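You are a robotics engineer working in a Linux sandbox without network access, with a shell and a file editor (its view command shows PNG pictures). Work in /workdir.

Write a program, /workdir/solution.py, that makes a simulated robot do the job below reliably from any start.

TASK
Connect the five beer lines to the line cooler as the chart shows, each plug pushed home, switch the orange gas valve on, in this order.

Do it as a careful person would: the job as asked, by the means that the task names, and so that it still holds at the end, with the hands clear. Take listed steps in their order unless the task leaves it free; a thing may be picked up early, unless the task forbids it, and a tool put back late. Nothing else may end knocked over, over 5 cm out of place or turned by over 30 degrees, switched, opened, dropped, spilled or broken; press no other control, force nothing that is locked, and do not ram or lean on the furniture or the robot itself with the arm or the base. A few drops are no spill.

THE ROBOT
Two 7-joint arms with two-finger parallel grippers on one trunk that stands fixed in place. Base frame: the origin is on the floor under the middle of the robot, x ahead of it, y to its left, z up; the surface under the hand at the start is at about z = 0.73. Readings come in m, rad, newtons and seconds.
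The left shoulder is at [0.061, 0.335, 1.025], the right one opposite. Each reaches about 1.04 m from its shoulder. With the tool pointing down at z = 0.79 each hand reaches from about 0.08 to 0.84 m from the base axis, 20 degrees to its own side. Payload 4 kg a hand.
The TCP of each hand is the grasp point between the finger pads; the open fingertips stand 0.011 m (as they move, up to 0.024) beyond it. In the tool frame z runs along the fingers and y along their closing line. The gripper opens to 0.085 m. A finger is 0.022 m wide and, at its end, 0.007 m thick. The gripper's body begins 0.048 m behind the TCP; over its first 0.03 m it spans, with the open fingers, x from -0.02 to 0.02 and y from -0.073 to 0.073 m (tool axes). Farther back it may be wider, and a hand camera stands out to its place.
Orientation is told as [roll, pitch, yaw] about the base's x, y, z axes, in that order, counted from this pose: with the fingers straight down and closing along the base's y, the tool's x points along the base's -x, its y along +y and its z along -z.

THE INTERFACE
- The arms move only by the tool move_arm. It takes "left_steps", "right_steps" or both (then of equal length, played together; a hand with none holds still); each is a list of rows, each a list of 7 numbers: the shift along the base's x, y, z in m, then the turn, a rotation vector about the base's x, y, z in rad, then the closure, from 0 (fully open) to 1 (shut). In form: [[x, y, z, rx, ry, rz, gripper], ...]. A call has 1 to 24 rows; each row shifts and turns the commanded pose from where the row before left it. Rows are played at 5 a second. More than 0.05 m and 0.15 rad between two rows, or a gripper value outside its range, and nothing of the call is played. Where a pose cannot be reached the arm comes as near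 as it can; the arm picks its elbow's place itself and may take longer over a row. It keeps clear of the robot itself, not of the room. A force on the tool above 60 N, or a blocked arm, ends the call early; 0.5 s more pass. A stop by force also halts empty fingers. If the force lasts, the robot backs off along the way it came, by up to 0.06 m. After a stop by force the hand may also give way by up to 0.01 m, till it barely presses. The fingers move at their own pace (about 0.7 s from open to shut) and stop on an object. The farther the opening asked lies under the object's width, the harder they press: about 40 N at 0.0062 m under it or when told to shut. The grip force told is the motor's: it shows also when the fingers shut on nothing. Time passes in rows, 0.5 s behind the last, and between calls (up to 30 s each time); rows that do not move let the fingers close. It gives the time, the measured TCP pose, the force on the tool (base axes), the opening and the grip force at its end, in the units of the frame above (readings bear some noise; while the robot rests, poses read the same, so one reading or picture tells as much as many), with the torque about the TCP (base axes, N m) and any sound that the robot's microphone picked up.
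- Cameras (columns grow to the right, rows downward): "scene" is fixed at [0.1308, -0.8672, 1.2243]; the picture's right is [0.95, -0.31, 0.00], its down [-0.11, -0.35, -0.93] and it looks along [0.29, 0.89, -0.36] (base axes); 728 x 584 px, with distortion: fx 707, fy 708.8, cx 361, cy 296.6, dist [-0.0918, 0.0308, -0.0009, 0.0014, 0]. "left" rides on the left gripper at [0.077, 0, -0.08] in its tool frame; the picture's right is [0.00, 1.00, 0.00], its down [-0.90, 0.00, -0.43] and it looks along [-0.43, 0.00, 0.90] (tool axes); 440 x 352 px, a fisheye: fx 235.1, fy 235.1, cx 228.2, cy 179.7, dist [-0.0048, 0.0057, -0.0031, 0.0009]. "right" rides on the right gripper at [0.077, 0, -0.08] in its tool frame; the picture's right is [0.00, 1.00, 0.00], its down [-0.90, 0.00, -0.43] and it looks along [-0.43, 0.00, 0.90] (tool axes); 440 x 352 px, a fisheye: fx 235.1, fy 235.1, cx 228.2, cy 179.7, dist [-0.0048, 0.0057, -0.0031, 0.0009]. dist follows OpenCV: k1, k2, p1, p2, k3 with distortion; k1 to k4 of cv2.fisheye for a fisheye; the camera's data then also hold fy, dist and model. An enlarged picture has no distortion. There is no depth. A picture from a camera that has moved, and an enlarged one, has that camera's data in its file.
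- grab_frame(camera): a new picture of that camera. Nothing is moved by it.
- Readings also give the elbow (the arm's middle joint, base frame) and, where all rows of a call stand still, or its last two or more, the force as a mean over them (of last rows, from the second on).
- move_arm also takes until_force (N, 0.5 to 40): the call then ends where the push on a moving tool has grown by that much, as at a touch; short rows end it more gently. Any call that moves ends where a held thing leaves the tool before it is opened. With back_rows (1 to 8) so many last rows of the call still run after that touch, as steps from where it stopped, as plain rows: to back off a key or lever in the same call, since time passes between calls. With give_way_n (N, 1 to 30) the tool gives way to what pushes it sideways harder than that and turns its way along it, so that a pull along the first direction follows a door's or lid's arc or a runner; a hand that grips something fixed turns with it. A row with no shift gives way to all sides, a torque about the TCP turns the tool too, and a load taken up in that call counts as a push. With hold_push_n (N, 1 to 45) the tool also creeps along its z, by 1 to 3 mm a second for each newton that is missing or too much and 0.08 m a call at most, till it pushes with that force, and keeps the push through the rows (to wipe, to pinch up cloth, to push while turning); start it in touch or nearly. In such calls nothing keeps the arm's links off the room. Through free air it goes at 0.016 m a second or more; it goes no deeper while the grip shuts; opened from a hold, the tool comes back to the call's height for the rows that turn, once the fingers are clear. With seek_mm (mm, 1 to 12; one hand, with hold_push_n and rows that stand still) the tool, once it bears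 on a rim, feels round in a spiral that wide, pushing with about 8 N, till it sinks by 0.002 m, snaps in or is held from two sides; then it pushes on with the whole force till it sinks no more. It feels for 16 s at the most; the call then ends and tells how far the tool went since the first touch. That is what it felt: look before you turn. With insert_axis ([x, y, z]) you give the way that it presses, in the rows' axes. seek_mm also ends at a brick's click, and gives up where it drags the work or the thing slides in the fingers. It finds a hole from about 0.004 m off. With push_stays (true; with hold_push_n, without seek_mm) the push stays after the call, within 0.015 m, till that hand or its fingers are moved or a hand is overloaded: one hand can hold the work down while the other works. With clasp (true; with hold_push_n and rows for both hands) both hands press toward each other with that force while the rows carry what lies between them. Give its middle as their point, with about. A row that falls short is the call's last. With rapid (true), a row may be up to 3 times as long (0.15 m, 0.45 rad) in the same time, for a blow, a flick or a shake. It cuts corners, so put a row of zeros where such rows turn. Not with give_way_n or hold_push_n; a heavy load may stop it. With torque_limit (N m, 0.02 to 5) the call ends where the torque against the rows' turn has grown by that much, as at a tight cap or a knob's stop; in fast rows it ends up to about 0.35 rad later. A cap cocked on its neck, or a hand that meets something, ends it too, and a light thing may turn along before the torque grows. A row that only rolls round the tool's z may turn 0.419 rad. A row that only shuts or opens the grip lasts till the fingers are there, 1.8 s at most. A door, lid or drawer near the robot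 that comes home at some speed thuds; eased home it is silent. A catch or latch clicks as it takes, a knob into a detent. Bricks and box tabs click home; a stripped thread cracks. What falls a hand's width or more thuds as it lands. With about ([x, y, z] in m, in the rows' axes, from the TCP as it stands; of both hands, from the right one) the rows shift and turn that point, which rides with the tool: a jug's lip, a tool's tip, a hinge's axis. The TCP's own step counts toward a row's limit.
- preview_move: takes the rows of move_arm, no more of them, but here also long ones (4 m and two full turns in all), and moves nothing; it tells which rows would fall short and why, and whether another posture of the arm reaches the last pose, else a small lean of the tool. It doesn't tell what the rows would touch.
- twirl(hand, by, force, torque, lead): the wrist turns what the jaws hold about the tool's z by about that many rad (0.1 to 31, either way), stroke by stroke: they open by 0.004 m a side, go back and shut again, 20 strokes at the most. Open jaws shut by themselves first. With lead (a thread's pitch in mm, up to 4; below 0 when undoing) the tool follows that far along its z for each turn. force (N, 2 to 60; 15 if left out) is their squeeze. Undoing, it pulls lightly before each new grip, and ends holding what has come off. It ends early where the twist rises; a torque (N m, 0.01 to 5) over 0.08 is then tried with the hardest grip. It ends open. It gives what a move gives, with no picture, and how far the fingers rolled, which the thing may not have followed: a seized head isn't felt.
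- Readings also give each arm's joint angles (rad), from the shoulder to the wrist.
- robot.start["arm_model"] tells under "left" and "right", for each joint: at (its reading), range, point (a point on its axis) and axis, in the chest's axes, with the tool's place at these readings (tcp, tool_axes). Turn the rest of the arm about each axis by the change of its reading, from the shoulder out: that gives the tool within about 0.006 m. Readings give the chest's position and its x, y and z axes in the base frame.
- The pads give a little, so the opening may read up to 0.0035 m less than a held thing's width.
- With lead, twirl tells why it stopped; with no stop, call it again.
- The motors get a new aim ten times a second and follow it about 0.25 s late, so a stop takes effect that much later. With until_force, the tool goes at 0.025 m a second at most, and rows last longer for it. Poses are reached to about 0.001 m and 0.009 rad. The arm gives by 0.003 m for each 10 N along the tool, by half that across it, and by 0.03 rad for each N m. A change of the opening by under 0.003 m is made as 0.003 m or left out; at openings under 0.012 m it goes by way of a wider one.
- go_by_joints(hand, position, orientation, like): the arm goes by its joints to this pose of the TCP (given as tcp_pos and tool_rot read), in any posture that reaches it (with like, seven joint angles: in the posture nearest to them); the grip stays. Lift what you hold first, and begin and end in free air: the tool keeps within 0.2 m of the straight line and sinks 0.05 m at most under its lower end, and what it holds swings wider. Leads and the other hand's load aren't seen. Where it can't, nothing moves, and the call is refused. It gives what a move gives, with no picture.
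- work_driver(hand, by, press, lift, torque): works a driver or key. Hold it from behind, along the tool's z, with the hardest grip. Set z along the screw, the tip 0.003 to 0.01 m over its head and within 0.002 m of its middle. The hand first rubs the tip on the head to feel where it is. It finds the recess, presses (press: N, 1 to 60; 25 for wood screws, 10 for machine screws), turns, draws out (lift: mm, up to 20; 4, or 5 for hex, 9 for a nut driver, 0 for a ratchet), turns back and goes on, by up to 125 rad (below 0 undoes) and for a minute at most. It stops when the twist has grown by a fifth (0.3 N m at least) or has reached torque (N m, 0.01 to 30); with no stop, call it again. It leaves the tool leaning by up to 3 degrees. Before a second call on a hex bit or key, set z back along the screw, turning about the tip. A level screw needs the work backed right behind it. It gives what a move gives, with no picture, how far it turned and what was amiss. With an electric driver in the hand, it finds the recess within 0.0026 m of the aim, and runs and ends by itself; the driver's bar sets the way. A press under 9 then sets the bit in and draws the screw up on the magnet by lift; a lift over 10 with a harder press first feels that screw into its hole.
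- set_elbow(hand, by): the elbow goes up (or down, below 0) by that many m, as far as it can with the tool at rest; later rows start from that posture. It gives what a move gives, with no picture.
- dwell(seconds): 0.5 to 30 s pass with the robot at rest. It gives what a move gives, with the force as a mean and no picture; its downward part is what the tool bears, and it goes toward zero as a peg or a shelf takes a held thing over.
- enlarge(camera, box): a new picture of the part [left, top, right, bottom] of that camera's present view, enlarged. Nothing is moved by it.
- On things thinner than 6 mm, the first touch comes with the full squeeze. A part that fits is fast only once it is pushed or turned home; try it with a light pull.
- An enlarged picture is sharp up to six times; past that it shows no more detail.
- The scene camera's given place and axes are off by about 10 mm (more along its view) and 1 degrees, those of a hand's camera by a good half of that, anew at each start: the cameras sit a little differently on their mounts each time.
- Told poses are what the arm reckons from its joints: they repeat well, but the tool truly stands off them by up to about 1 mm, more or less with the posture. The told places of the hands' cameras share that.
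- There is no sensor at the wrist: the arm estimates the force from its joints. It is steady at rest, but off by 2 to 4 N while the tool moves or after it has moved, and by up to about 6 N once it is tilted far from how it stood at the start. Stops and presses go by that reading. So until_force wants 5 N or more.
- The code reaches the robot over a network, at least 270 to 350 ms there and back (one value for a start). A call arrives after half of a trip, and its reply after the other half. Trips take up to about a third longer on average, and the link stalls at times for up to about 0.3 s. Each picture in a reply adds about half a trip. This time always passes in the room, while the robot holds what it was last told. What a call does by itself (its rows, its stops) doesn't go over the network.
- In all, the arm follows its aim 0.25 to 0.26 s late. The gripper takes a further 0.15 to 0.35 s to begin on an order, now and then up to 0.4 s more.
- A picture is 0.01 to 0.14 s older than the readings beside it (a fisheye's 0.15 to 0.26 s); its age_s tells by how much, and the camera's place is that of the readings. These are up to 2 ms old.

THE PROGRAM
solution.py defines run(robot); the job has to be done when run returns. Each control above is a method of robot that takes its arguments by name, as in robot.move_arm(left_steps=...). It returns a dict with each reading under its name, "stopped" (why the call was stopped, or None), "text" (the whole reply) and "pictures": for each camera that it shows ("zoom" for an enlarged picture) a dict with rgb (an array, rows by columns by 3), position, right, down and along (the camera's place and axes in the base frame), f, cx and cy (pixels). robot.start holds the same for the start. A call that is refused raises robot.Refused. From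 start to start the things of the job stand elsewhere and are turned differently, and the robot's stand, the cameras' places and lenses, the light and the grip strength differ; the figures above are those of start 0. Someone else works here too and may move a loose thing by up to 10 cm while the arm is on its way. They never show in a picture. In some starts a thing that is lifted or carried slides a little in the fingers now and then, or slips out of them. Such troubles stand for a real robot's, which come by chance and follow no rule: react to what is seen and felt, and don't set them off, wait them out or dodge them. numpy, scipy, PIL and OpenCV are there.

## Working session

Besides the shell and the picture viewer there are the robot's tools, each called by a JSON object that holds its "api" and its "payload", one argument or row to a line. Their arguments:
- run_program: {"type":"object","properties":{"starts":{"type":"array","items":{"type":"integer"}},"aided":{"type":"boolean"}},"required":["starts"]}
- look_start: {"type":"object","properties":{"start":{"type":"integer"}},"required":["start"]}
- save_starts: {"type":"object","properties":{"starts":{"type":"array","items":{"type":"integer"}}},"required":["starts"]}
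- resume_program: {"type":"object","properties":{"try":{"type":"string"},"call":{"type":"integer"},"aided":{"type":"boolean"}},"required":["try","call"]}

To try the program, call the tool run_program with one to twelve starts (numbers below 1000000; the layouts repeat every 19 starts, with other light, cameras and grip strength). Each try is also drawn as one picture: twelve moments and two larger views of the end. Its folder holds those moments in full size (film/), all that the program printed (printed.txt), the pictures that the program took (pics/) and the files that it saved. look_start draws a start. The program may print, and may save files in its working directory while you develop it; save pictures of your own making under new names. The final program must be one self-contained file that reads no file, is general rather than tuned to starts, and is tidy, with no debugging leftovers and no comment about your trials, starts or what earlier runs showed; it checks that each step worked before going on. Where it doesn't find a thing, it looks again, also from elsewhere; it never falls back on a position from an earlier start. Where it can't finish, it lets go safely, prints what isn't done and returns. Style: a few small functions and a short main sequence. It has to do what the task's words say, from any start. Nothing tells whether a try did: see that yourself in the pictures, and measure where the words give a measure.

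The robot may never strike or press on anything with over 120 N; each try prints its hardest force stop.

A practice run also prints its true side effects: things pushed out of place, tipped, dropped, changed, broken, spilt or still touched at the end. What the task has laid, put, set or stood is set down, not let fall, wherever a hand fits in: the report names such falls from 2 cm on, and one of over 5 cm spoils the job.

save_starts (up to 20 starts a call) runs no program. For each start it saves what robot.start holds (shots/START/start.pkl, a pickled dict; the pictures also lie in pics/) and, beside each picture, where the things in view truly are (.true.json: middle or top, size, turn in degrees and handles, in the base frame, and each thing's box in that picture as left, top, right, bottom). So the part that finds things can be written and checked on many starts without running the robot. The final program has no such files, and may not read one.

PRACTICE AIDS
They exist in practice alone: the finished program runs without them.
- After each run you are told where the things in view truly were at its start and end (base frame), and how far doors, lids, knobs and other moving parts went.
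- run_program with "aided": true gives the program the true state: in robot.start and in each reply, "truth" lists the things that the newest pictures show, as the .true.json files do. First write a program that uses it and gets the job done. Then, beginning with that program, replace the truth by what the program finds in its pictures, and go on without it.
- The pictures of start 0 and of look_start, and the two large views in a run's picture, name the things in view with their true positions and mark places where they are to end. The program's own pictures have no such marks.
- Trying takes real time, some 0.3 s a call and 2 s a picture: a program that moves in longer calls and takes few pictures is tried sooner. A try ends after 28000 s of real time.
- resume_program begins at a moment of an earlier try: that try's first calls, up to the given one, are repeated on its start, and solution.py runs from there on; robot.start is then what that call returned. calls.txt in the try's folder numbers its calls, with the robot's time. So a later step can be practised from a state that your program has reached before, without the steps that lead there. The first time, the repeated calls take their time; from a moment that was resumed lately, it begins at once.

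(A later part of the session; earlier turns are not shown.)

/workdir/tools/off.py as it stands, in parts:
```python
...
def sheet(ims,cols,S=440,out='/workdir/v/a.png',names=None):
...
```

{"api": "run_program", "payload": {
  "starts": [100,101,102,103,104,105,106,107,108,109,110,111],
  "aided": false
}}

```text
start 100: the program ran to its end; ended at 785 s after 335 calls; force stops 0; side effects: none; picture: runs/027_start100/film.png
truly, at the start (base frame, m): yellow line middle [0.36, 0.253, 0.738]; yellow plug middle [0.243, 0.356, 0.738], turned 60.0 degrees; yellow plug middle [0.264, 0.374, 0.739], turned 7.0 degrees; red line middle [0.248, -0.137, 0.733]; red plug middle [0.271, 0.019, 0.737], turned -9.0 degrees; red plug middle [0.306, 0.01, 0.737], turned 161.0 degrees; blue line middle [0.381, 0.29, 0.734]; blue plug middle [0.396, 0.435, 0.737], turned 158.0 degrees; blue plug middle [0.431, 0.448, 0.737], turned 167.0 degrees; green line middle [0.425, -0.125, 0.733]; green plug middle [0.412, 0.027, 0.737], turned -175.0 degrees; green plug middle [0.448, 0.033, 0.737], turned 12.0 degrees; purple line middle [0.327, 0.239, 0.734]; purple plug middle [0.324, 0.401, 0.737], turned 172.0 degrees; purple plug middle [0.347, 0.388, 0.738], turned -44.0 degrees; orange gas valve middle [0.372, -0.311, 0.784], turned to 0.0 degrees (shut 0.0, open 90.0)
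truly, at the end (base frame, m): yellow line middle [0.35, 0.135, 0.754]; yellow plug middle [0.467, 0.29, 0.77], turned -94.0 degrees; yellow plug middle [0.467, 0.02, 0.77], turned 93.0 degrees; red line middle [0.326, 0.053, 0.745]; red plug middle [0.467, 0.19, 0.77], turned 45.0 degrees; red plug middle [0.467, -0.04, 0.77], turned 41.0 degrees; blue line middle [0.405, 0.089, 0.769]; blue plug middle [0.467, -0.1, 0.77], turned 91.0 degrees; blue plug middle [0.467, 0.34, 0.77], turned -89.0 degrees; green line middle [0.335, 0.005, 0.747]; green plug middle [0.467, 0.14, 0.77], turned 84.0 degrees; green plug middle [0.467, -0.16, 0.77], turned -29.0 degrees; purple line middle [0.413, 0.016, 0.773]; purple plug middle [0.467, 0.24, 0.77], turned -94.0 degrees; purple plug middle [0.467, -0.219, 0.77], turned -94.0 degrees; orange gas valve middle [0.348, -0.335, 0.784], turned to 90.0 degrees (shut 0.0, open 90.0)
truly, parts that move: orange gas valve turns from 0 (shut) to 90 (open) degrees: 0 at the start, 0 to 90 on the way, 90 at the end

start 101: the program ran to its end; ended at 859 s after 368 calls; force stops 0; side effects: none; picture: runs/027_start101/film.png
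truly, at the start (base frame, m): yellow line middle [0.326, 0.275, 0.734]; yellow plug middle [0.246, 0.415, 0.737], turned -153.0 degrees; yellow plug middle [0.272, 0.416, 0.737], turned -152.0 degrees; red line middle [0.357, -0.139, 0.733]; red plug middle [0.28, -0.002, 0.737], turned 29.0 degrees; red plug middle [0.313, 0.012, 0.737], turned -161.0 degrees; blue line middle [0.445, 0.27, 0.733]; blue plug middle [0.44, 0.427, 0.737], turned 172.0 degrees; blue plug middle [0.455, 0.426, 0.737], turned 4.0 degrees; green line middle [0.439, -0.15, 0.733]; green plug middle [0.414, 0.002, 0.737], turned 6.0 degrees; green plug middle [0.45, 0.004, 0.737], turned 13.0 degrees; purple line middle [0.308, 0.259, 0.735]; purple plug middle [0.341, 0.422, 0.738], turned -126.0 degrees; purple plug middle [0.404, 0.38, 0.738], turned -51.0 degrees; orange gas valve middle [0.372, -0.311, 0.784], turned to 0.0 degrees (shut 0.0, open 90.0)
truly, at the end (base frame, m): yellow line middle [0.412, 0.084, 0.767]; yellow plug middle [0.467, 0.29, 0.77], turned 92.0 degrees; yellow plug middle [0.467, 0.02, 0.77], turned 92.0 degrees; red line middle [0.326, 0.051, 0.746]; red plug middle [0.467, 0.19, 0.77], turned 18.0 degrees; red plug middle [0.467, -0.04, 0.77], turned 65.0 degrees; blue line middle [0.371, 0.12, 0.757]; blue plug middle [0.467, 0.34, 0.77], turned -97.0 degrees; blue plug middle [0.467, -0.1, 0.77], turned 107.0 degrees; green line middle [0.337, 0.01, 0.748]; green plug middle [0.467, 0.14, 0.77], turned -84.0 degrees; green plug middle [0.467, -0.16, 0.77], turned 83.0 degrees; purple line middle [0.423, 0.015, 0.768]; purple plug middle [0.467, -0.219, 0.77], turned 88.0 degrees; purple plug middle [0.467, 0.24, 0.77], turned -89.0 degrees; orange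 gas valve middle [0.348, -0.335, 0.784], turned to 90.0 degrees (shut 0.0, open 90.0)
truly, parts that move: orange gas valve turns from 0 (shut) to 90 (open) degrees: 0 at the start, 0 to 90 on the way, 90 at the end

start 102: the program ran to its end; ended at 950 s after 375 calls; force stops 0; side effects: none; picture: runs/027_start102/film.png
truly, at the start (base frame, m): yellow line middle [0.251, 0.226, 0.733]; yellow plug middle [0.232, 0.383, 0.737], turned 174.0 degrees; yellow plug middle [0.268, 0.383, 0.737], turned 5.0 degrees; red line middle [0.285, -0.202, 0.733]; red plug middle [0.244, -0.087, 0.737], turned 20.0 degrees; red plug middle [0.279, -0.079, 0.737], turned -172.0 degrees; blue line middle [0.422, 0.278, 0.733]; blue plug middle [0.392, 0.433, 0.737], turned 178.0 degrees; blue plug middle [0.428, 0.436, 0.737], turned 9.0 degrees; green line middle [0.416, -0.178, 0.742]; green plug middle [0.377, -0.048, 0.737], turned 154.0 degrees; green plug middle [0.408, -0.064, 0.737], turned 154.0 degrees; purple line middle [0.386, 0.158, 0.733]; purple plug middle [0.316, 0.3, 0.737], turned -167.0 degrees; purple plug middle [0.349, 0.312, 0.737], turned 25.0 degrees; orange gas valve middle [0.372, -0.311, 0.784], turned to 0.0 degrees (shut 0.0, open 90.0)
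truly, at the end (base frame, m): yellow line middle [0.378, 0.14, 0.755]; yellow plug middle [0.467, 0.02, 0.77], turned -89.0 degrees; yellow plug middle [0.467, 0.29, 0.77], turned 45.0 degrees; red line middle [0.345, 0.04, 0.744]; red plug middle [0.467, 0.19, 0.77], turned 32.0 degrees; red plug middle [0.467, -0.04, 0.77], turned -71.0 degrees; blue line middle [0.368, 0.114, 0.756]; blue plug middle [0.467, 0.34, 0.77], turned -89.0 degrees; blue plug middle [0.467, -0.1, 0.77], turned -88.0 degrees; green line middle [0.364, -0.019, 0.75]; green plug middle [0.467, 0.14, 0.77], turned 90.0 degrees; green plug middle [0.467, -0.16, 0.77], turned -90.0 degrees; purple line middle [0.38, 0.014, 0.757]; purple plug middle [0.467, -0.22, 0.77], turned -90.0 degrees; purple plug middle [0.467, 0.24, 0.77], turned 60.0 degrees; orange gas valve middle [0.348, -0.335, 0.784], turned to 90.0 degrees (shut 0.0, open 90.0)
truly, parts that move: orange gas valve turns from 0 (shut) to 90 (open) degrees: 0 at the start, 0 to 90 on the way, 90 at the end

start 103: the program ran to its end; ended at 984 s after 410 calls; force stops 0; side effects: none; picture: runs/027_start103/film.png
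truly, at the start (base frame, m): yellow line middle [0.328, 0.184, 0.735]; yellow plug middle [0.295, 0.338, 0.738], turned -44.0 degrees; yellow plug middle [0.315, 0.34, 0.742], turned 1.0 degrees; red line middle [0.273, -0.17, 0.733]; red plug middle [0.242, -0.016, 0.737], turned 20.0 degrees; red plug middle [0.278, -0.012, 0.737], turned -177.0 degrees; blue line middle [0.428, 0.349, 0.733]; blue plug middle [0.472, 0.494, 0.737], turned 163.0 degrees; blue plug middle [0.507, 0.486, 0.737], turned -11.0 degrees; green line middle [0.384, -0.128, 0.733]; green plug middle [0.363, -0.004, 0.737], turned -178.0 degrees; green plug middle [0.398, -0.001, 0.737], turned 9.0 degrees; purple line middle [0.333, 0.329, 0.733]; purple plug middle [0.376, 0.481, 0.737], turned 150.0 degrees; purple plug middle [0.409, 0.467, 0.737], turned -18.0 degrees; orange gas valve middle [0.372, -0.261, 0.784], turned to 0.0 degrees (shut 0.0, open 90.0)
truly, at the end (base frame, m): yellow line middle [0.383, 0.178, 0.753]; yellow plug middle [0.467, 0.34, 0.77], turned 87.0 degrees; yellow plug middle [0.467, 0.07, 0.77], turned -96.0 degrees; red line middle [0.35, 0.125, 0.748]; red plug middle [0.467, 0.24, 0.77], turned -86.0 degrees; red plug middle [0.467, 0.01, 0.77], turned 83.0 degrees; blue line middle [0.379, 0.169, 0.751]; blue plug middle [0.467, -0.05, 0.77], turned 75.0 degrees; blue plug middle [0.467, 0.39, 0.77], turned 92.0 degrees; green line middle [0.365, 0.036, 0.745]; green plug middle [0.467, 0.19, 0.77], turned 49.0 degrees; green plug middle [0.467, -0.11, 0.77], turned 84.0 degrees; purple line middle [0.379, 0.066, 0.751]; purple plug middle [0.467, 0.29, 0.77], turned -87.0 degrees; purple plug middle [0.467, -0.169, 0.77], turned -18.0 degrees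; orange gas valve middle [0.348, -0.285, 0.784], turned to 90.0 degrees (shut 0.0, open 90.0)
truly, parts that move: orange gas valve turns from 0 (shut) to 90 (open) degrees: 0 at the start, 0 to 90 on the way, 90 at the end

start 104: the program ran to its end; ended at 804 s after 336 calls; force stops 0; side effects: none; picture: runs/027_start104/film.png
truly, at the start (base frame, m): yellow line middle [0.227, 0.097, 0.733]; yellow plug middle [0.249, 0.253, 0.737], turned -14.0 degrees; yellow plug middle [0.284, 0.244, 0.737], turned -14.0 degrees; red line middle [0.296, -0.237, 0.733]; red plug middle [0.277, -0.091, 0.737], turned 27.0 degrees; red plug middle [0.311, -0.079, 0.737], turned -163.0 degrees; blue line middle [0.389, 0.131, 0.755]; blue plug middle [0.395, 0.269, 0.738], turned -2.0 degrees; blue plug middle [0.43, 0.265, 0.738], turned -6.0 degrees; green line middle [0.43, -0.131, 0.733]; green plug middle [0.395, 0.018, 0.737], turned 22.0 degrees; green plug middle [0.431, 0.029, 0.738], turned 161.0 degrees; purple line middle [0.378, 0.255, 0.733]; purple plug middle [0.398, 0.382, 0.737], turned -159.0 degrees; purple plug middle [0.43, 0.398, 0.737], turned 31.0 degrees; orange gas valve middle [0.372, -0.361, 0.784], turned to 0.0 degrees (shut 0.0, open 90.0)
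truly, at the end (base frame, m): yellow line middle [0.372, 0.088, 0.761]; yellow plug middle [0.467, 0.24, 0.77], turned -89.0 degrees; yellow plug middle [0.467, -0.03, 0.77], turned -92.0 degrees; red line middle [0.336, 0.025, 0.76]; red plug middle [0.467, 0.14, 0.77], turned -68.0 degrees; red plug middle [0.467, -0.09, 0.77], turned 86.0 degrees; blue line middle [0.392, 0.072, 0.762]; blue plug middle [0.467, -0.15, 0.77], turned -91.0 degrees; blue plug middle [0.467, 0.29, 0.77], turned 91.0 degrees; green line middle [0.349, -0.04, 0.749]; green plug middle [0.467, 0.09, 0.77], turned 86.0 degrees; green plug middle [0.467, -0.21, 0.77], turned -86.0 degrees; purple line middle [0.372, -0.033, 0.759]; purple plug middle [0.467, 0.19, 0.77], turned -99.0 degrees; purple plug middle [0.467, -0.269, 0.77], turned 54.0 degrees; orange gas valve middle [0.348, -0.385, 0.784], turned to 90.0 degrees (shut 0.0, open 90.0)
truly, parts that move: orange gas valve turns from 0 (shut) to 90 (open) degrees: 0 at the start, 0 to 90 on the way, 90 at the end

start 105: the program ran to its end; ended at 1016 s after 441 calls; force stops 0; side effects: none; picture: runs/027_start105/film.png
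truly, at the start (base frame, m): yellow line middle [0.365, 0.253, 0.737]; yellow plug middle [0.296, 0.39, 0.739], turned -5.0 degrees; yellow plug middle [0.349, 0.408, 0.738], turned 36.0 degrees; red line middle [0.258, -0.161, 0.724]; red plug middle [0.297, -0.009, 0.737], turned -24.0 degrees; red plug middle [0.331, -0.024, 0.737], turned -24.0 degrees; blue line middle [0.531, 0.285, 0.793]; blue plug middle [0.486, 0.4, 0.737], turned 11.0 degrees; blue plug middle [0.522, 0.408, 0.737], turned -171.0 degrees; green line middle [0.385, -0.179, 0.733]; green plug middle [0.441, -0.031, 0.737], turned 146.0 degrees; green plug middle [0.473, -0.048, 0.737], turned -23.0 degrees; purple line middle [0.387, 0.17, 0.734]; purple plug middle [0.358, 0.319, 0.738], turned -168.0 degrees; purple plug middle [0.397, 0.333, 0.737], turned 55.0 degrees; orange gas valve middle [0.422, -0.361, 0.784], turned to 0.0 degrees (shut 0.0, open 90.0)
truly, at the end (base frame, m): yellow line middle [0.439, 0.062, 0.76]; yellow plug middle [0.517, 0.239, 0.77], turned -87.0 degrees; yellow plug middle [0.517, -0.03, 0.77], turned -91.0 degrees; red line middle [0.409, -0.027, 0.752]; red plug middle [0.517, 0.14, 0.77], turned -89.0 degrees; red plug middle [0.517, -0.09, 0.77], turned -88.0 degrees; blue line middle [0.44, 0.069, 0.768]; blue plug middle [0.517, 0.29, 0.77], turned -88.0 degrees; blue plug middle [0.517, -0.15, 0.77], turned -91.0 degrees; green line middle [0.399, -0.069, 0.75]; green plug middle [0.517, 0.09, 0.77], turned 70.0 degrees; green plug middle [0.517, -0.21, 0.77], turned 85.0 degrees; purple line middle [0.442, -0.037, 0.763]; purple plug middle [0.517, -0.27, 0.77], turned -114.0 degrees; purple plug middle [0.517, 0.19, 0.77], turned -65.0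 degrees; orange gas valve middle [0.398, -0.385, 0.784], turned to 90.0 degrees (shut 0.0, open 90.0)
truly, parts that move: orange gas valve turns from 0 (shut) to 90 (open) degrees: 0 at the start, 0 to 90 on the way, 90 at the end

start 106: the program ran to its end; ended at 1052 s after 417 calls; force stops 0; side effects: none; picture: runs/027_start106/film.png
truly, at the start (base frame, m): yellow line middle [0.409, 0.361, 0.733]; yellow plug middle [0.368, 0.514, 0.737], turned -177.0 degrees; yellow plug middle [0.404, 0.517, 0.737], turned 10.0 degrees; red line middle [0.403, -0.06, 0.736]; red plug middle [0.246, -0.019, 0.737], turned -10.0 degrees; red plug middle [0.301, 0.066, 0.738], turned -60.0 degrees; blue line middle [0.479, 0.234, 0.733]; blue plug middle [0.461, 0.394, 0.737], turned 179.0 degrees; blue plug middle [0.497, 0.386, 0.737], turned 5.0 degrees; green line middle [0.356, -0.048, 0.733]; green plug middle [0.418, 0.097, 0.737], turned -32.0 degrees; green plug middle [0.449, 0.077, 0.737], turned 146.0 degrees; purple line middle [0.412, 0.193, 0.739]; purple plug middle [0.323, 0.321, 0.739], turned 17.0 degrees; purple plug middle [0.405, 0.35, 0.738], turned -12.0 degrees; orange gas valve middle [0.422, -0.261, 0.784], turned to 0.0 degrees (shut 0.0, open 90.0)
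truly, at the end (base frame, m): yellow line middle [0.393, 0.205, 0.751]; yellow plug middle [0.517, 0.07, 0.77], turned -103.0 degrees; yellow plug middle [0.517, 0.34, 0.77], turned 115.0 degrees; red line middle [0.377, 0.101, 0.746]; red plug middle [0.517, 0.24, 0.77], turned -23.0 degrees; red plug middle [0.517, 0.01, 0.769], turned 85.0 degrees; blue line middle [0.475, 0.13, 0.767]; blue plug middle [0.516, 0.389, 0.77], turned 92.0 degrees; blue plug middle [0.517, -0.049, 0.77], turned 83.0 degrees; green line middle [0.385, 0.053, 0.748]; green plug middle [0.517, 0.19, 0.77], turned -69.0 degrees; green plug middle [0.517, -0.109, 0.77], turned 84.0 degrees; purple line middle [0.482, 0.053, 0.772]; purple plug middle [0.517, 0.29, 0.77], turned 70.0 degrees; purple plug middle [0.517, -0.169, 0.77], turned -93.0 degrees; orange gas valve middle [0.398, -0.285, 0.784], turned to 90.0 degrees (shut 0.0, open 90.0)
truly, parts that move: orange gas valve turns from 0 (shut) to 90 (open) degrees: 0 at the start, 0 to 90 on the way, 90 at the end

start 107: the program ran to its end; ended at 813 s after 347 calls; force stops 0; side effects: none; picture: runs/027_start107/film.png
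truly, at the start (base frame, m): yellow line middle [0.296, 0.21, 0.733]; yellow plug middle [0.304, 0.338, 0.737], turned -167.0 degrees; yellow plug middle [0.339, 0.348, 0.737], turned 26.0 degrees; red line middle [0.313, -0.071, 0.733]; red plug middle [0.28, 0.083, 0.737], turned 13.0 degrees; red plug middle [0.316, 0.087, 0.738], turned 178.0 degrees; blue line middle [0.439, 0.313, 0.733]; blue plug middle [0.455, 0.47, 0.737], turned 161.0 degrees; blue plug middle [0.49, 0.462, 0.737], turned -7.0 degrees; green line middle [0.404, -0.056, 0.733]; green plug middle [0.425, 0.101, 0.737], turned 158.0 degrees; green plug middle [0.459, 0.092, 0.737], turned -8.0 degrees; purple line middle [0.319, 0.324, 0.734]; purple plug middle [0.349, 0.476, 0.737], turned 157.0 degrees; purple plug middle [0.383, 0.465, 0.737], turned -10.0 degrees; orange gas valve middle [0.422, -0.261, 0.784], turned to 0.0 degrees (shut 0.0, open 90.0)
truly, at the end (base frame, m): yellow line middle [0.398, 0.221, 0.749]; yellow plug middle [0.517, 0.34, 0.77], turned 84.0 degrees; yellow plug middle [0.517, 0.07, 0.77], turned -89.0 degrees; red line middle [0.377, 0.099, 0.746]; red plug middle [0.517, 0.24, 0.77], turned 84.0 degrees; red plug middle [0.517, 0.01, 0.77], turned 89.0 degrees; blue line middle [0.422, 0.167, 0.765]; blue plug middle [0.517, -0.05, 0.77], turned -95.0 degrees; blue plug middle [0.517, 0.39, 0.77], turned 90.0 degrees; green line middle [0.386, 0.049, 0.745]; green plug middle [0.517, 0.19, 0.77], turned -5.0 degrees; green plug middle [0.517, -0.11, 0.77], turned 88.0 degrees; purple line middle [0.441, 0.062, 0.76]; purple plug middle [0.517, -0.169, 0.77], turned -95.0 degrees; purple plug middle [0.517, 0.29, 0.77], turned -88.0 degrees; orange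 gas valve middle [0.398, -0.285, 0.784], turned to 90.0 degrees (shut 0.0, open 90.0)
truly, parts that move: orange gas valve turns from 0 (shut) to 90 (open) degrees: 0 at the start, 0 to 90 on the way, 90 at the end

start 108: the program ran to its end; ended at 781 s after 329 calls; force stops 0; side effects: none; picture: runs/027_start108/film.png
truly, at the start (base frame, m): yellow line middle [0.306, 0.159, 0.734]; yellow plug middle [0.293, 0.318, 0.737], turned 1.0 degrees; yellow plug middle [0.331, 0.312, 0.737], turned 2.0 degrees; red line middle [0.4, -0.127, 0.733]; red plug middle [0.337, 0.009, 0.737], turned 17.0 degrees; red plug middle [0.365, 0.032, 0.737], turned -178.0 degrees; blue line middle [0.484, 0.272, 0.733]; blue plug middle [0.49, 0.42, 0.737], turned -173.0 degrees; blue plug middle [0.525, 0.427, 0.737], turned 13.0 degrees; green line middle [0.484, -0.124, 0.735]; green plug middle [0.459, 0.032, 0.738], turned -126.0 degrees; green plug middle [0.495, 0.029, 0.739], turned -93.0 degrees; purple line middle [0.34, 0.247, 0.733]; purple plug middle [0.319, 0.402, 0.737], turned 176.0 degrees; purple plug middle [0.355, 0.405, 0.737], turned 8.0 degrees; orange gas valve middle [0.422, -0.311, 0.784], turned to 0.0 degrees (shut 0.0, open 90.0)
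truly, at the end (base frame, m): yellow line middle [0.379, 0.154, 0.747]; yellow plug middle [0.517, 0.29, 0.77], turned -81.0 degrees; yellow plug middle [0.517, 0.02, 0.77], turned -89.0 degrees; red line middle [0.373, 0.06, 0.747]; red plug middle [0.517, 0.19, 0.77], turned -66.0 degrees; red plug middle [0.517, -0.04, 0.77], turned 87.0 degrees; blue line middle [0.418, 0.125, 0.757]; blue plug middle [0.517, 0.34, 0.77], turned 93.0 degrees; blue plug middle [0.517, -0.1, 0.77], turned -128.0 degrees; green line middle [0.403, -0.006, 0.752]; green plug middle [0.517, 0.14, 0.77], turned -94.0 degrees; green plug middle [0.517, -0.16, 0.77], turned 101.0 degrees; purple line middle [0.478, 0.009, 0.772]; purple plug middle [0.517, 0.24, 0.77], turned 153.0 degrees; purple plug middle [0.517, -0.22, 0.77], turned -95.0 degrees; orange gas valve middle [0.398, -0.335, 0.784], turned to 90.0 degrees (shut 0.0, open 90.0)
truly, parts that move: orange gas valve turns from 0 (shut) to 90 (open) degrees: 0 at the start, 0 to 90 on the way, 90 at the end

start 109: the program ran to its end; ended at 756 s after 313 calls; force stops 0; side effects: none; picture: runs/027_start109/film.png
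truly, at the start (base frame, m): yellow line middle [0.338, 0.26, 0.733]; yellow plug middle [0.323, 0.416, 0.737], turned 172.0 degrees; yellow plug middle [0.359, 0.416, 0.737], turned 4.0 degrees; red line middle [0.356, -0.142, 0.733]; red plug middle [0.307, 0.008, 0.737], turned 18.0 degrees; red plug middle [0.342, 0.015, 0.737], turned -172.0 degrees; blue line middle [0.446, 0.247, 0.735]; blue plug middle [0.504, 0.382, 0.737], turned 165.0 degrees; blue plug middle [0.539, 0.375, 0.737], turned -10.0 degrees; green line middle [0.483, -0.226, 0.734]; green plug middle [0.434, -0.101, 0.737], turned 177.0 degrees; green plug middle [0.469, -0.098, 0.737], turned 8.0 degrees; purple line middle [0.434, 0.195, 0.733]; purple plug middle [0.372, 0.339, 0.737], turned -170.0 degrees; purple plug middle [0.407, 0.35, 0.737], turned 20.0 degrees; orange gas valve middle [0.422, -0.361, 0.784], turned to 0.0 degrees (shut 0.0, open 90.0)
truly, at the end (base frame, m): yellow line middle [0.412, 0.102, 0.755]; yellow plug middle [0.517, -0.03, 0.77], turned -90.0 degrees; yellow plug middle [0.517, 0.24, 0.77], turned -55.0 degrees; red line middle [0.39, -0.019, 0.744]; red plug middle [0.517, 0.14, 0.77], turned 18.0 degrees; red plug middle [0.517, -0.09, 0.77], turned 85.0 degrees; blue line middle [0.427, 0.073, 0.759]; blue plug middle [0.517, -0.15, 0.77], turned -92.0 degrees; blue plug middle [0.517, 0.29, 0.77], turned 90.0 degrees; green line middle [0.408, -0.06, 0.746]; green plug middle [0.517, 0.09, 0.77], turned 83.0 degrees; green plug middle [0.517, -0.21, 0.77], turned 86.0 degrees; purple line middle [0.434, -0.036, 0.759]; purple plug middle [0.517, -0.269, 0.77], turned 83.0 degrees; purple plug middle [0.517, 0.19, 0.77], turned 88.0 degrees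; orange gas valve middle [0.398, -0.385, 0.784], turned to 90.0 degrees (shut 0.0, open 90.0)
truly, parts that move: orange gas valve turns from 0 (shut) to 90 (open) degrees: 0 at the start, 0 to 90 on the way, 90 at the end

start 110: the program ran to its end; ended at 776 s after 314 calls; force stops 0; side effects: none; picture: runs/027_start110/film.png
truly, at the start (base frame, m): yellow line middle [0.307, 0.358, 0.733]; yellow plug middle [0.352, 0.48, 0.737], turned -172.0 degrees; yellow plug middle [0.387, 0.488, 0.737], turned 16.0 degrees; red line middle [0.26, -0.2, 0.748]; red plug middle [0.269, -0.074, 0.738], turned 5.0 degrees; red plug middle [0.305, -0.07, 0.738], turned -3.0 degrees; blue line middle [0.426, 0.132, 0.733]; blue plug middle [0.401, 0.284, 0.737], turned -172.0 degrees; blue plug middle [0.436, 0.291, 0.737], turned 15.0 degrees; green line middle [0.371, -0.148, 0.733]; green plug middle [0.343, 0.006, 0.737], turned 168.0 degrees; green plug middle [0.379, 0.002, 0.737], turned -5.0 degrees; purple line middle [0.325, 0.18, 0.733]; purple plug middle [0.314, 0.337, 0.737], turned 174.0 degrees; purple plug middle [0.35, 0.336, 0.737], turned 2.0 degrees; orange gas valve middle [0.372, -0.311, 0.784], turned to 0.0 degrees (shut 0.0, open 90.0)
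truly, at the end (base frame, m): yellow line middle [0.347, 0.16, 0.748]; yellow plug middle [0.467, 0.02, 0.77], turned -91.0 degrees; yellow plug middle [0.467, 0.29, 0.77], turned -89.0 degrees; red line middle [0.366, 0.083, 0.77]; red plug middle [0.467, 0.19, 0.77], turned -90.0 degrees; red plug middle [0.467, -0.04, 0.77], turned -90.0 degrees; blue line middle [0.399, 0.118, 0.758]; blue plug middle [0.467, -0.1, 0.77], turned 86.0 degrees; blue plug middle [0.467, 0.34, 0.77], turned 91.0 degrees; green line middle [0.335, -0.026, 0.744]; green plug middle [0.467, 0.14, 0.77], turned -58.0 degrees; green plug middle [0.467, -0.16, 0.77], turned -83.0 degrees; purple line middle [0.379, 0.012, 0.753]; purple plug middle [0.467, -0.22, 0.77], turned 89.0 degrees; purple plug middle [0.467, 0.24, 0.77], turned -86.0 degrees; orange gas valve middle [0.348, -0.335, 0.784], turned to 90.0 degrees (shut 0.0, open 90.0)
truly, parts that move: orange gas valve turns from 0 (shut) to 90 (open) degrees: 0 at the start, 0 to 90 on the way, 90 at the end

start 111: the program ran to its end; ended at 803 s after 349 calls; force stops 0; side effects: none; picture: runs/027_start111/film.png
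truly, at the start (base frame, m): yellow line middle [0.408, 0.273, 0.736]; yellow plug middle [0.335, 0.409, 0.737], turned 20.0 degrees; yellow plug middle [0.366, 0.428, 0.737], turned 16.0 degrees; red line middle [0.344, -0.075, 0.733]; red plug middle [0.383, 0.077, 0.737], turned -18.0 degrees; red plug middle [0.416, 0.065, 0.737], turned -9.0 degrees; blue line middle [0.464, 0.214, 0.736]; blue plug middle [0.51, 0.366, 0.737], turned 165.0 degrees; blue plug middle [0.554, 0.342, 0.737], turned 150.0 degrees; green line middle [0.492, -0.148, 0.733]; green plug middle [0.509, 0.0, 0.737], turned 177.0 degrees; green plug middle [0.545, 0.001, 0.737], turned 9.0 degrees; purple line middle [0.454, 0.289, 0.734]; purple plug middle [0.47, 0.448, 0.737], turned -11.0 degrees; purple plug middle [0.502, 0.435, 0.737], turned -7.0 degrees; orange gas valve middle [0.472, -0.311, 0.784], turned to 0.0 degrees (shut 0.0, open 90.0)
truly, at the end (base frame, m): yellow line middle [0.519, 0.121, 0.769]; yellow plug middle [0.567, 0.29, 0.77], turned 94.0 degrees; yellow plug middle [0.567, 0.02, 0.77], turned -91.0 degrees; red line middle [0.425, 0.055, 0.745]; red plug middle [0.567, 0.19, 0.77], turned -71.0 degrees; red plug middle [0.567, -0.04, 0.77], turned 82.0 degrees; blue line middle [0.476, 0.121, 0.755]; blue plug middle [0.567, 0.34, 0.77], turned 13.0 degrees; blue plug middle [0.567, -0.1, 0.77], turned 89.0 degrees; green line middle [0.439, 0.003, 0.747]; green plug middle [0.567, 0.14, 0.77], turned 76.0 degrees; green plug middle [0.567, -0.16, 0.77], turned 83.0 degrees; purple line middle [0.504, 0.018, 0.765]; purple plug middle [0.567, 0.24, 0.77], turned -91.0 degrees; purple plug middle [0.567, -0.219, 0.77], turned -91.0 degrees; orange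 gas valve middle [0.448, -0.335, 0.784], turned to 89.6 degrees (shut 0.0, open 90.0)
truly, parts that move: orange gas valve turns from 0 (shut) to 90 (open) degrees: 0 at the start, 0 to 89.7 on the way, 89.6 at the end
```

```bash
cd /workdir; for d in runs/027_*; do echo "$d: $(cat $d/printed.txt | head -3)"; done; ls runs/027_start106 runs/027_start106/film; ls runs/027_start106/pics | wc -l; head -5 runs/027_start106/calls.txt | cut -c1-300; grep -c -i "snap" runs/027_*/calls.txt
```

```text
runs/027_start100: 
runs/027_start101: 
runs/027_start102: 
runs/027_start103: 
runs/027_start104: 
runs/027_start105: 
runs/027_start106: 
runs/027_start107: 
runs/027_start108: 
runs/027_start109: 
runs/027_start110: 
runs/027_start111: 
runs/027_start106:
calls.txt
film
film.png
pics
printed.txt
solution.py

runs/027_start106/film:
00_0s.png
01_49s.png
02_76s.png
03_125s.png
04_168s.png
05_246s.png
06_317s.png
07_457s.png
08_574s.png
09_797s.png
10_946s.png
11_1052s.png
200
1 14.5 s go_by_joints
2 18.4 s go_by_joints
3 20.4 s move_arm
4 20.7 s enlarge
5 22.9 s move_arm
runs/027_start100/calls.txt:0
runs/027_start101/calls.txt:0
runs/027_start102/calls.txt:0
runs/027_start103/calls.txt:0
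runs/027_start104/calls.txt:0
runs/027_start105/calls.txt:0
runs/027_start106/calls.txt:0
runs/027_start107/calls.txt:0
runs/027_start108/calls.txt:0
runs/027_start109/calls.txt:0
runs/027_start110/calls.txt:0
runs/027_start111/calls.txt:0
```

View /workdir/runs/027_start106/film.png

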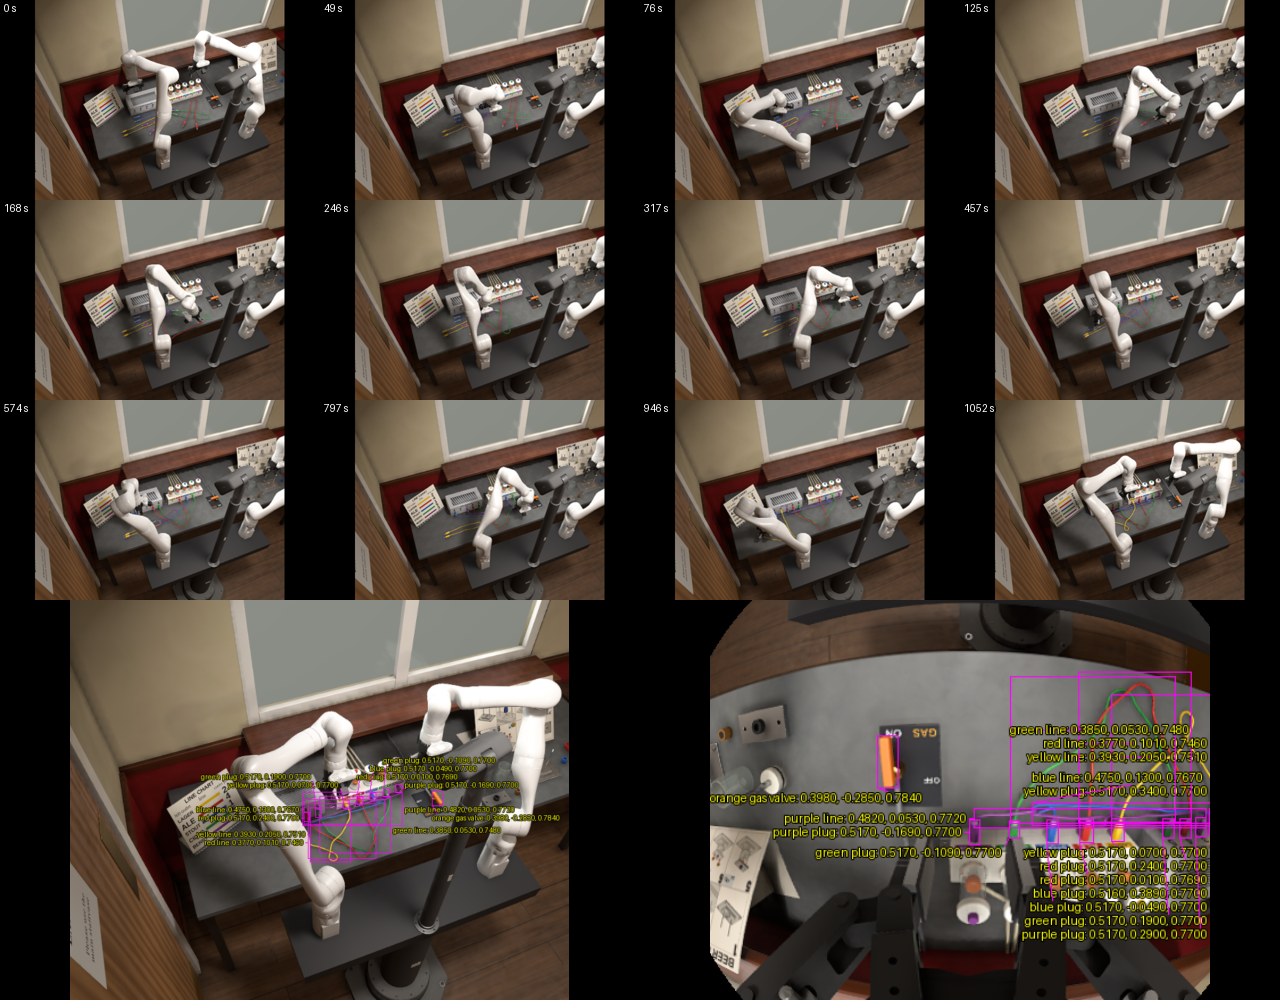

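```bash
cd /workdir; ls runs/027_start106/pics | grep png | tail -20; python3 - <<'E'
import sys; sys.path.insert(0,'/workdir/tools')
from off import *
fs=sorted(glob.glob('/workdir/runs/027_start106/pics/*.png'))[-15:]
sheet([cv2.imread(f)[::-1,::-1,::-1] for f in fs],5,330,names=[os.path.basename(f) for f in fs])
E
```

```text
381_zoom.png
383_zoom.png
387_zoom.png
391_zoom.png
407_zoom.png
409_zoom.png
414_zoom.png
417_zoom.png
429_zoom.png
431_zoom.png
433_zoom.png
436_zoom.png
438_zoom.png
440_zoom.png
442_zoom.png
444_zoom.png
446_zoom.png
448_zoom.png
451_zoom.png
463_zoom.png
```

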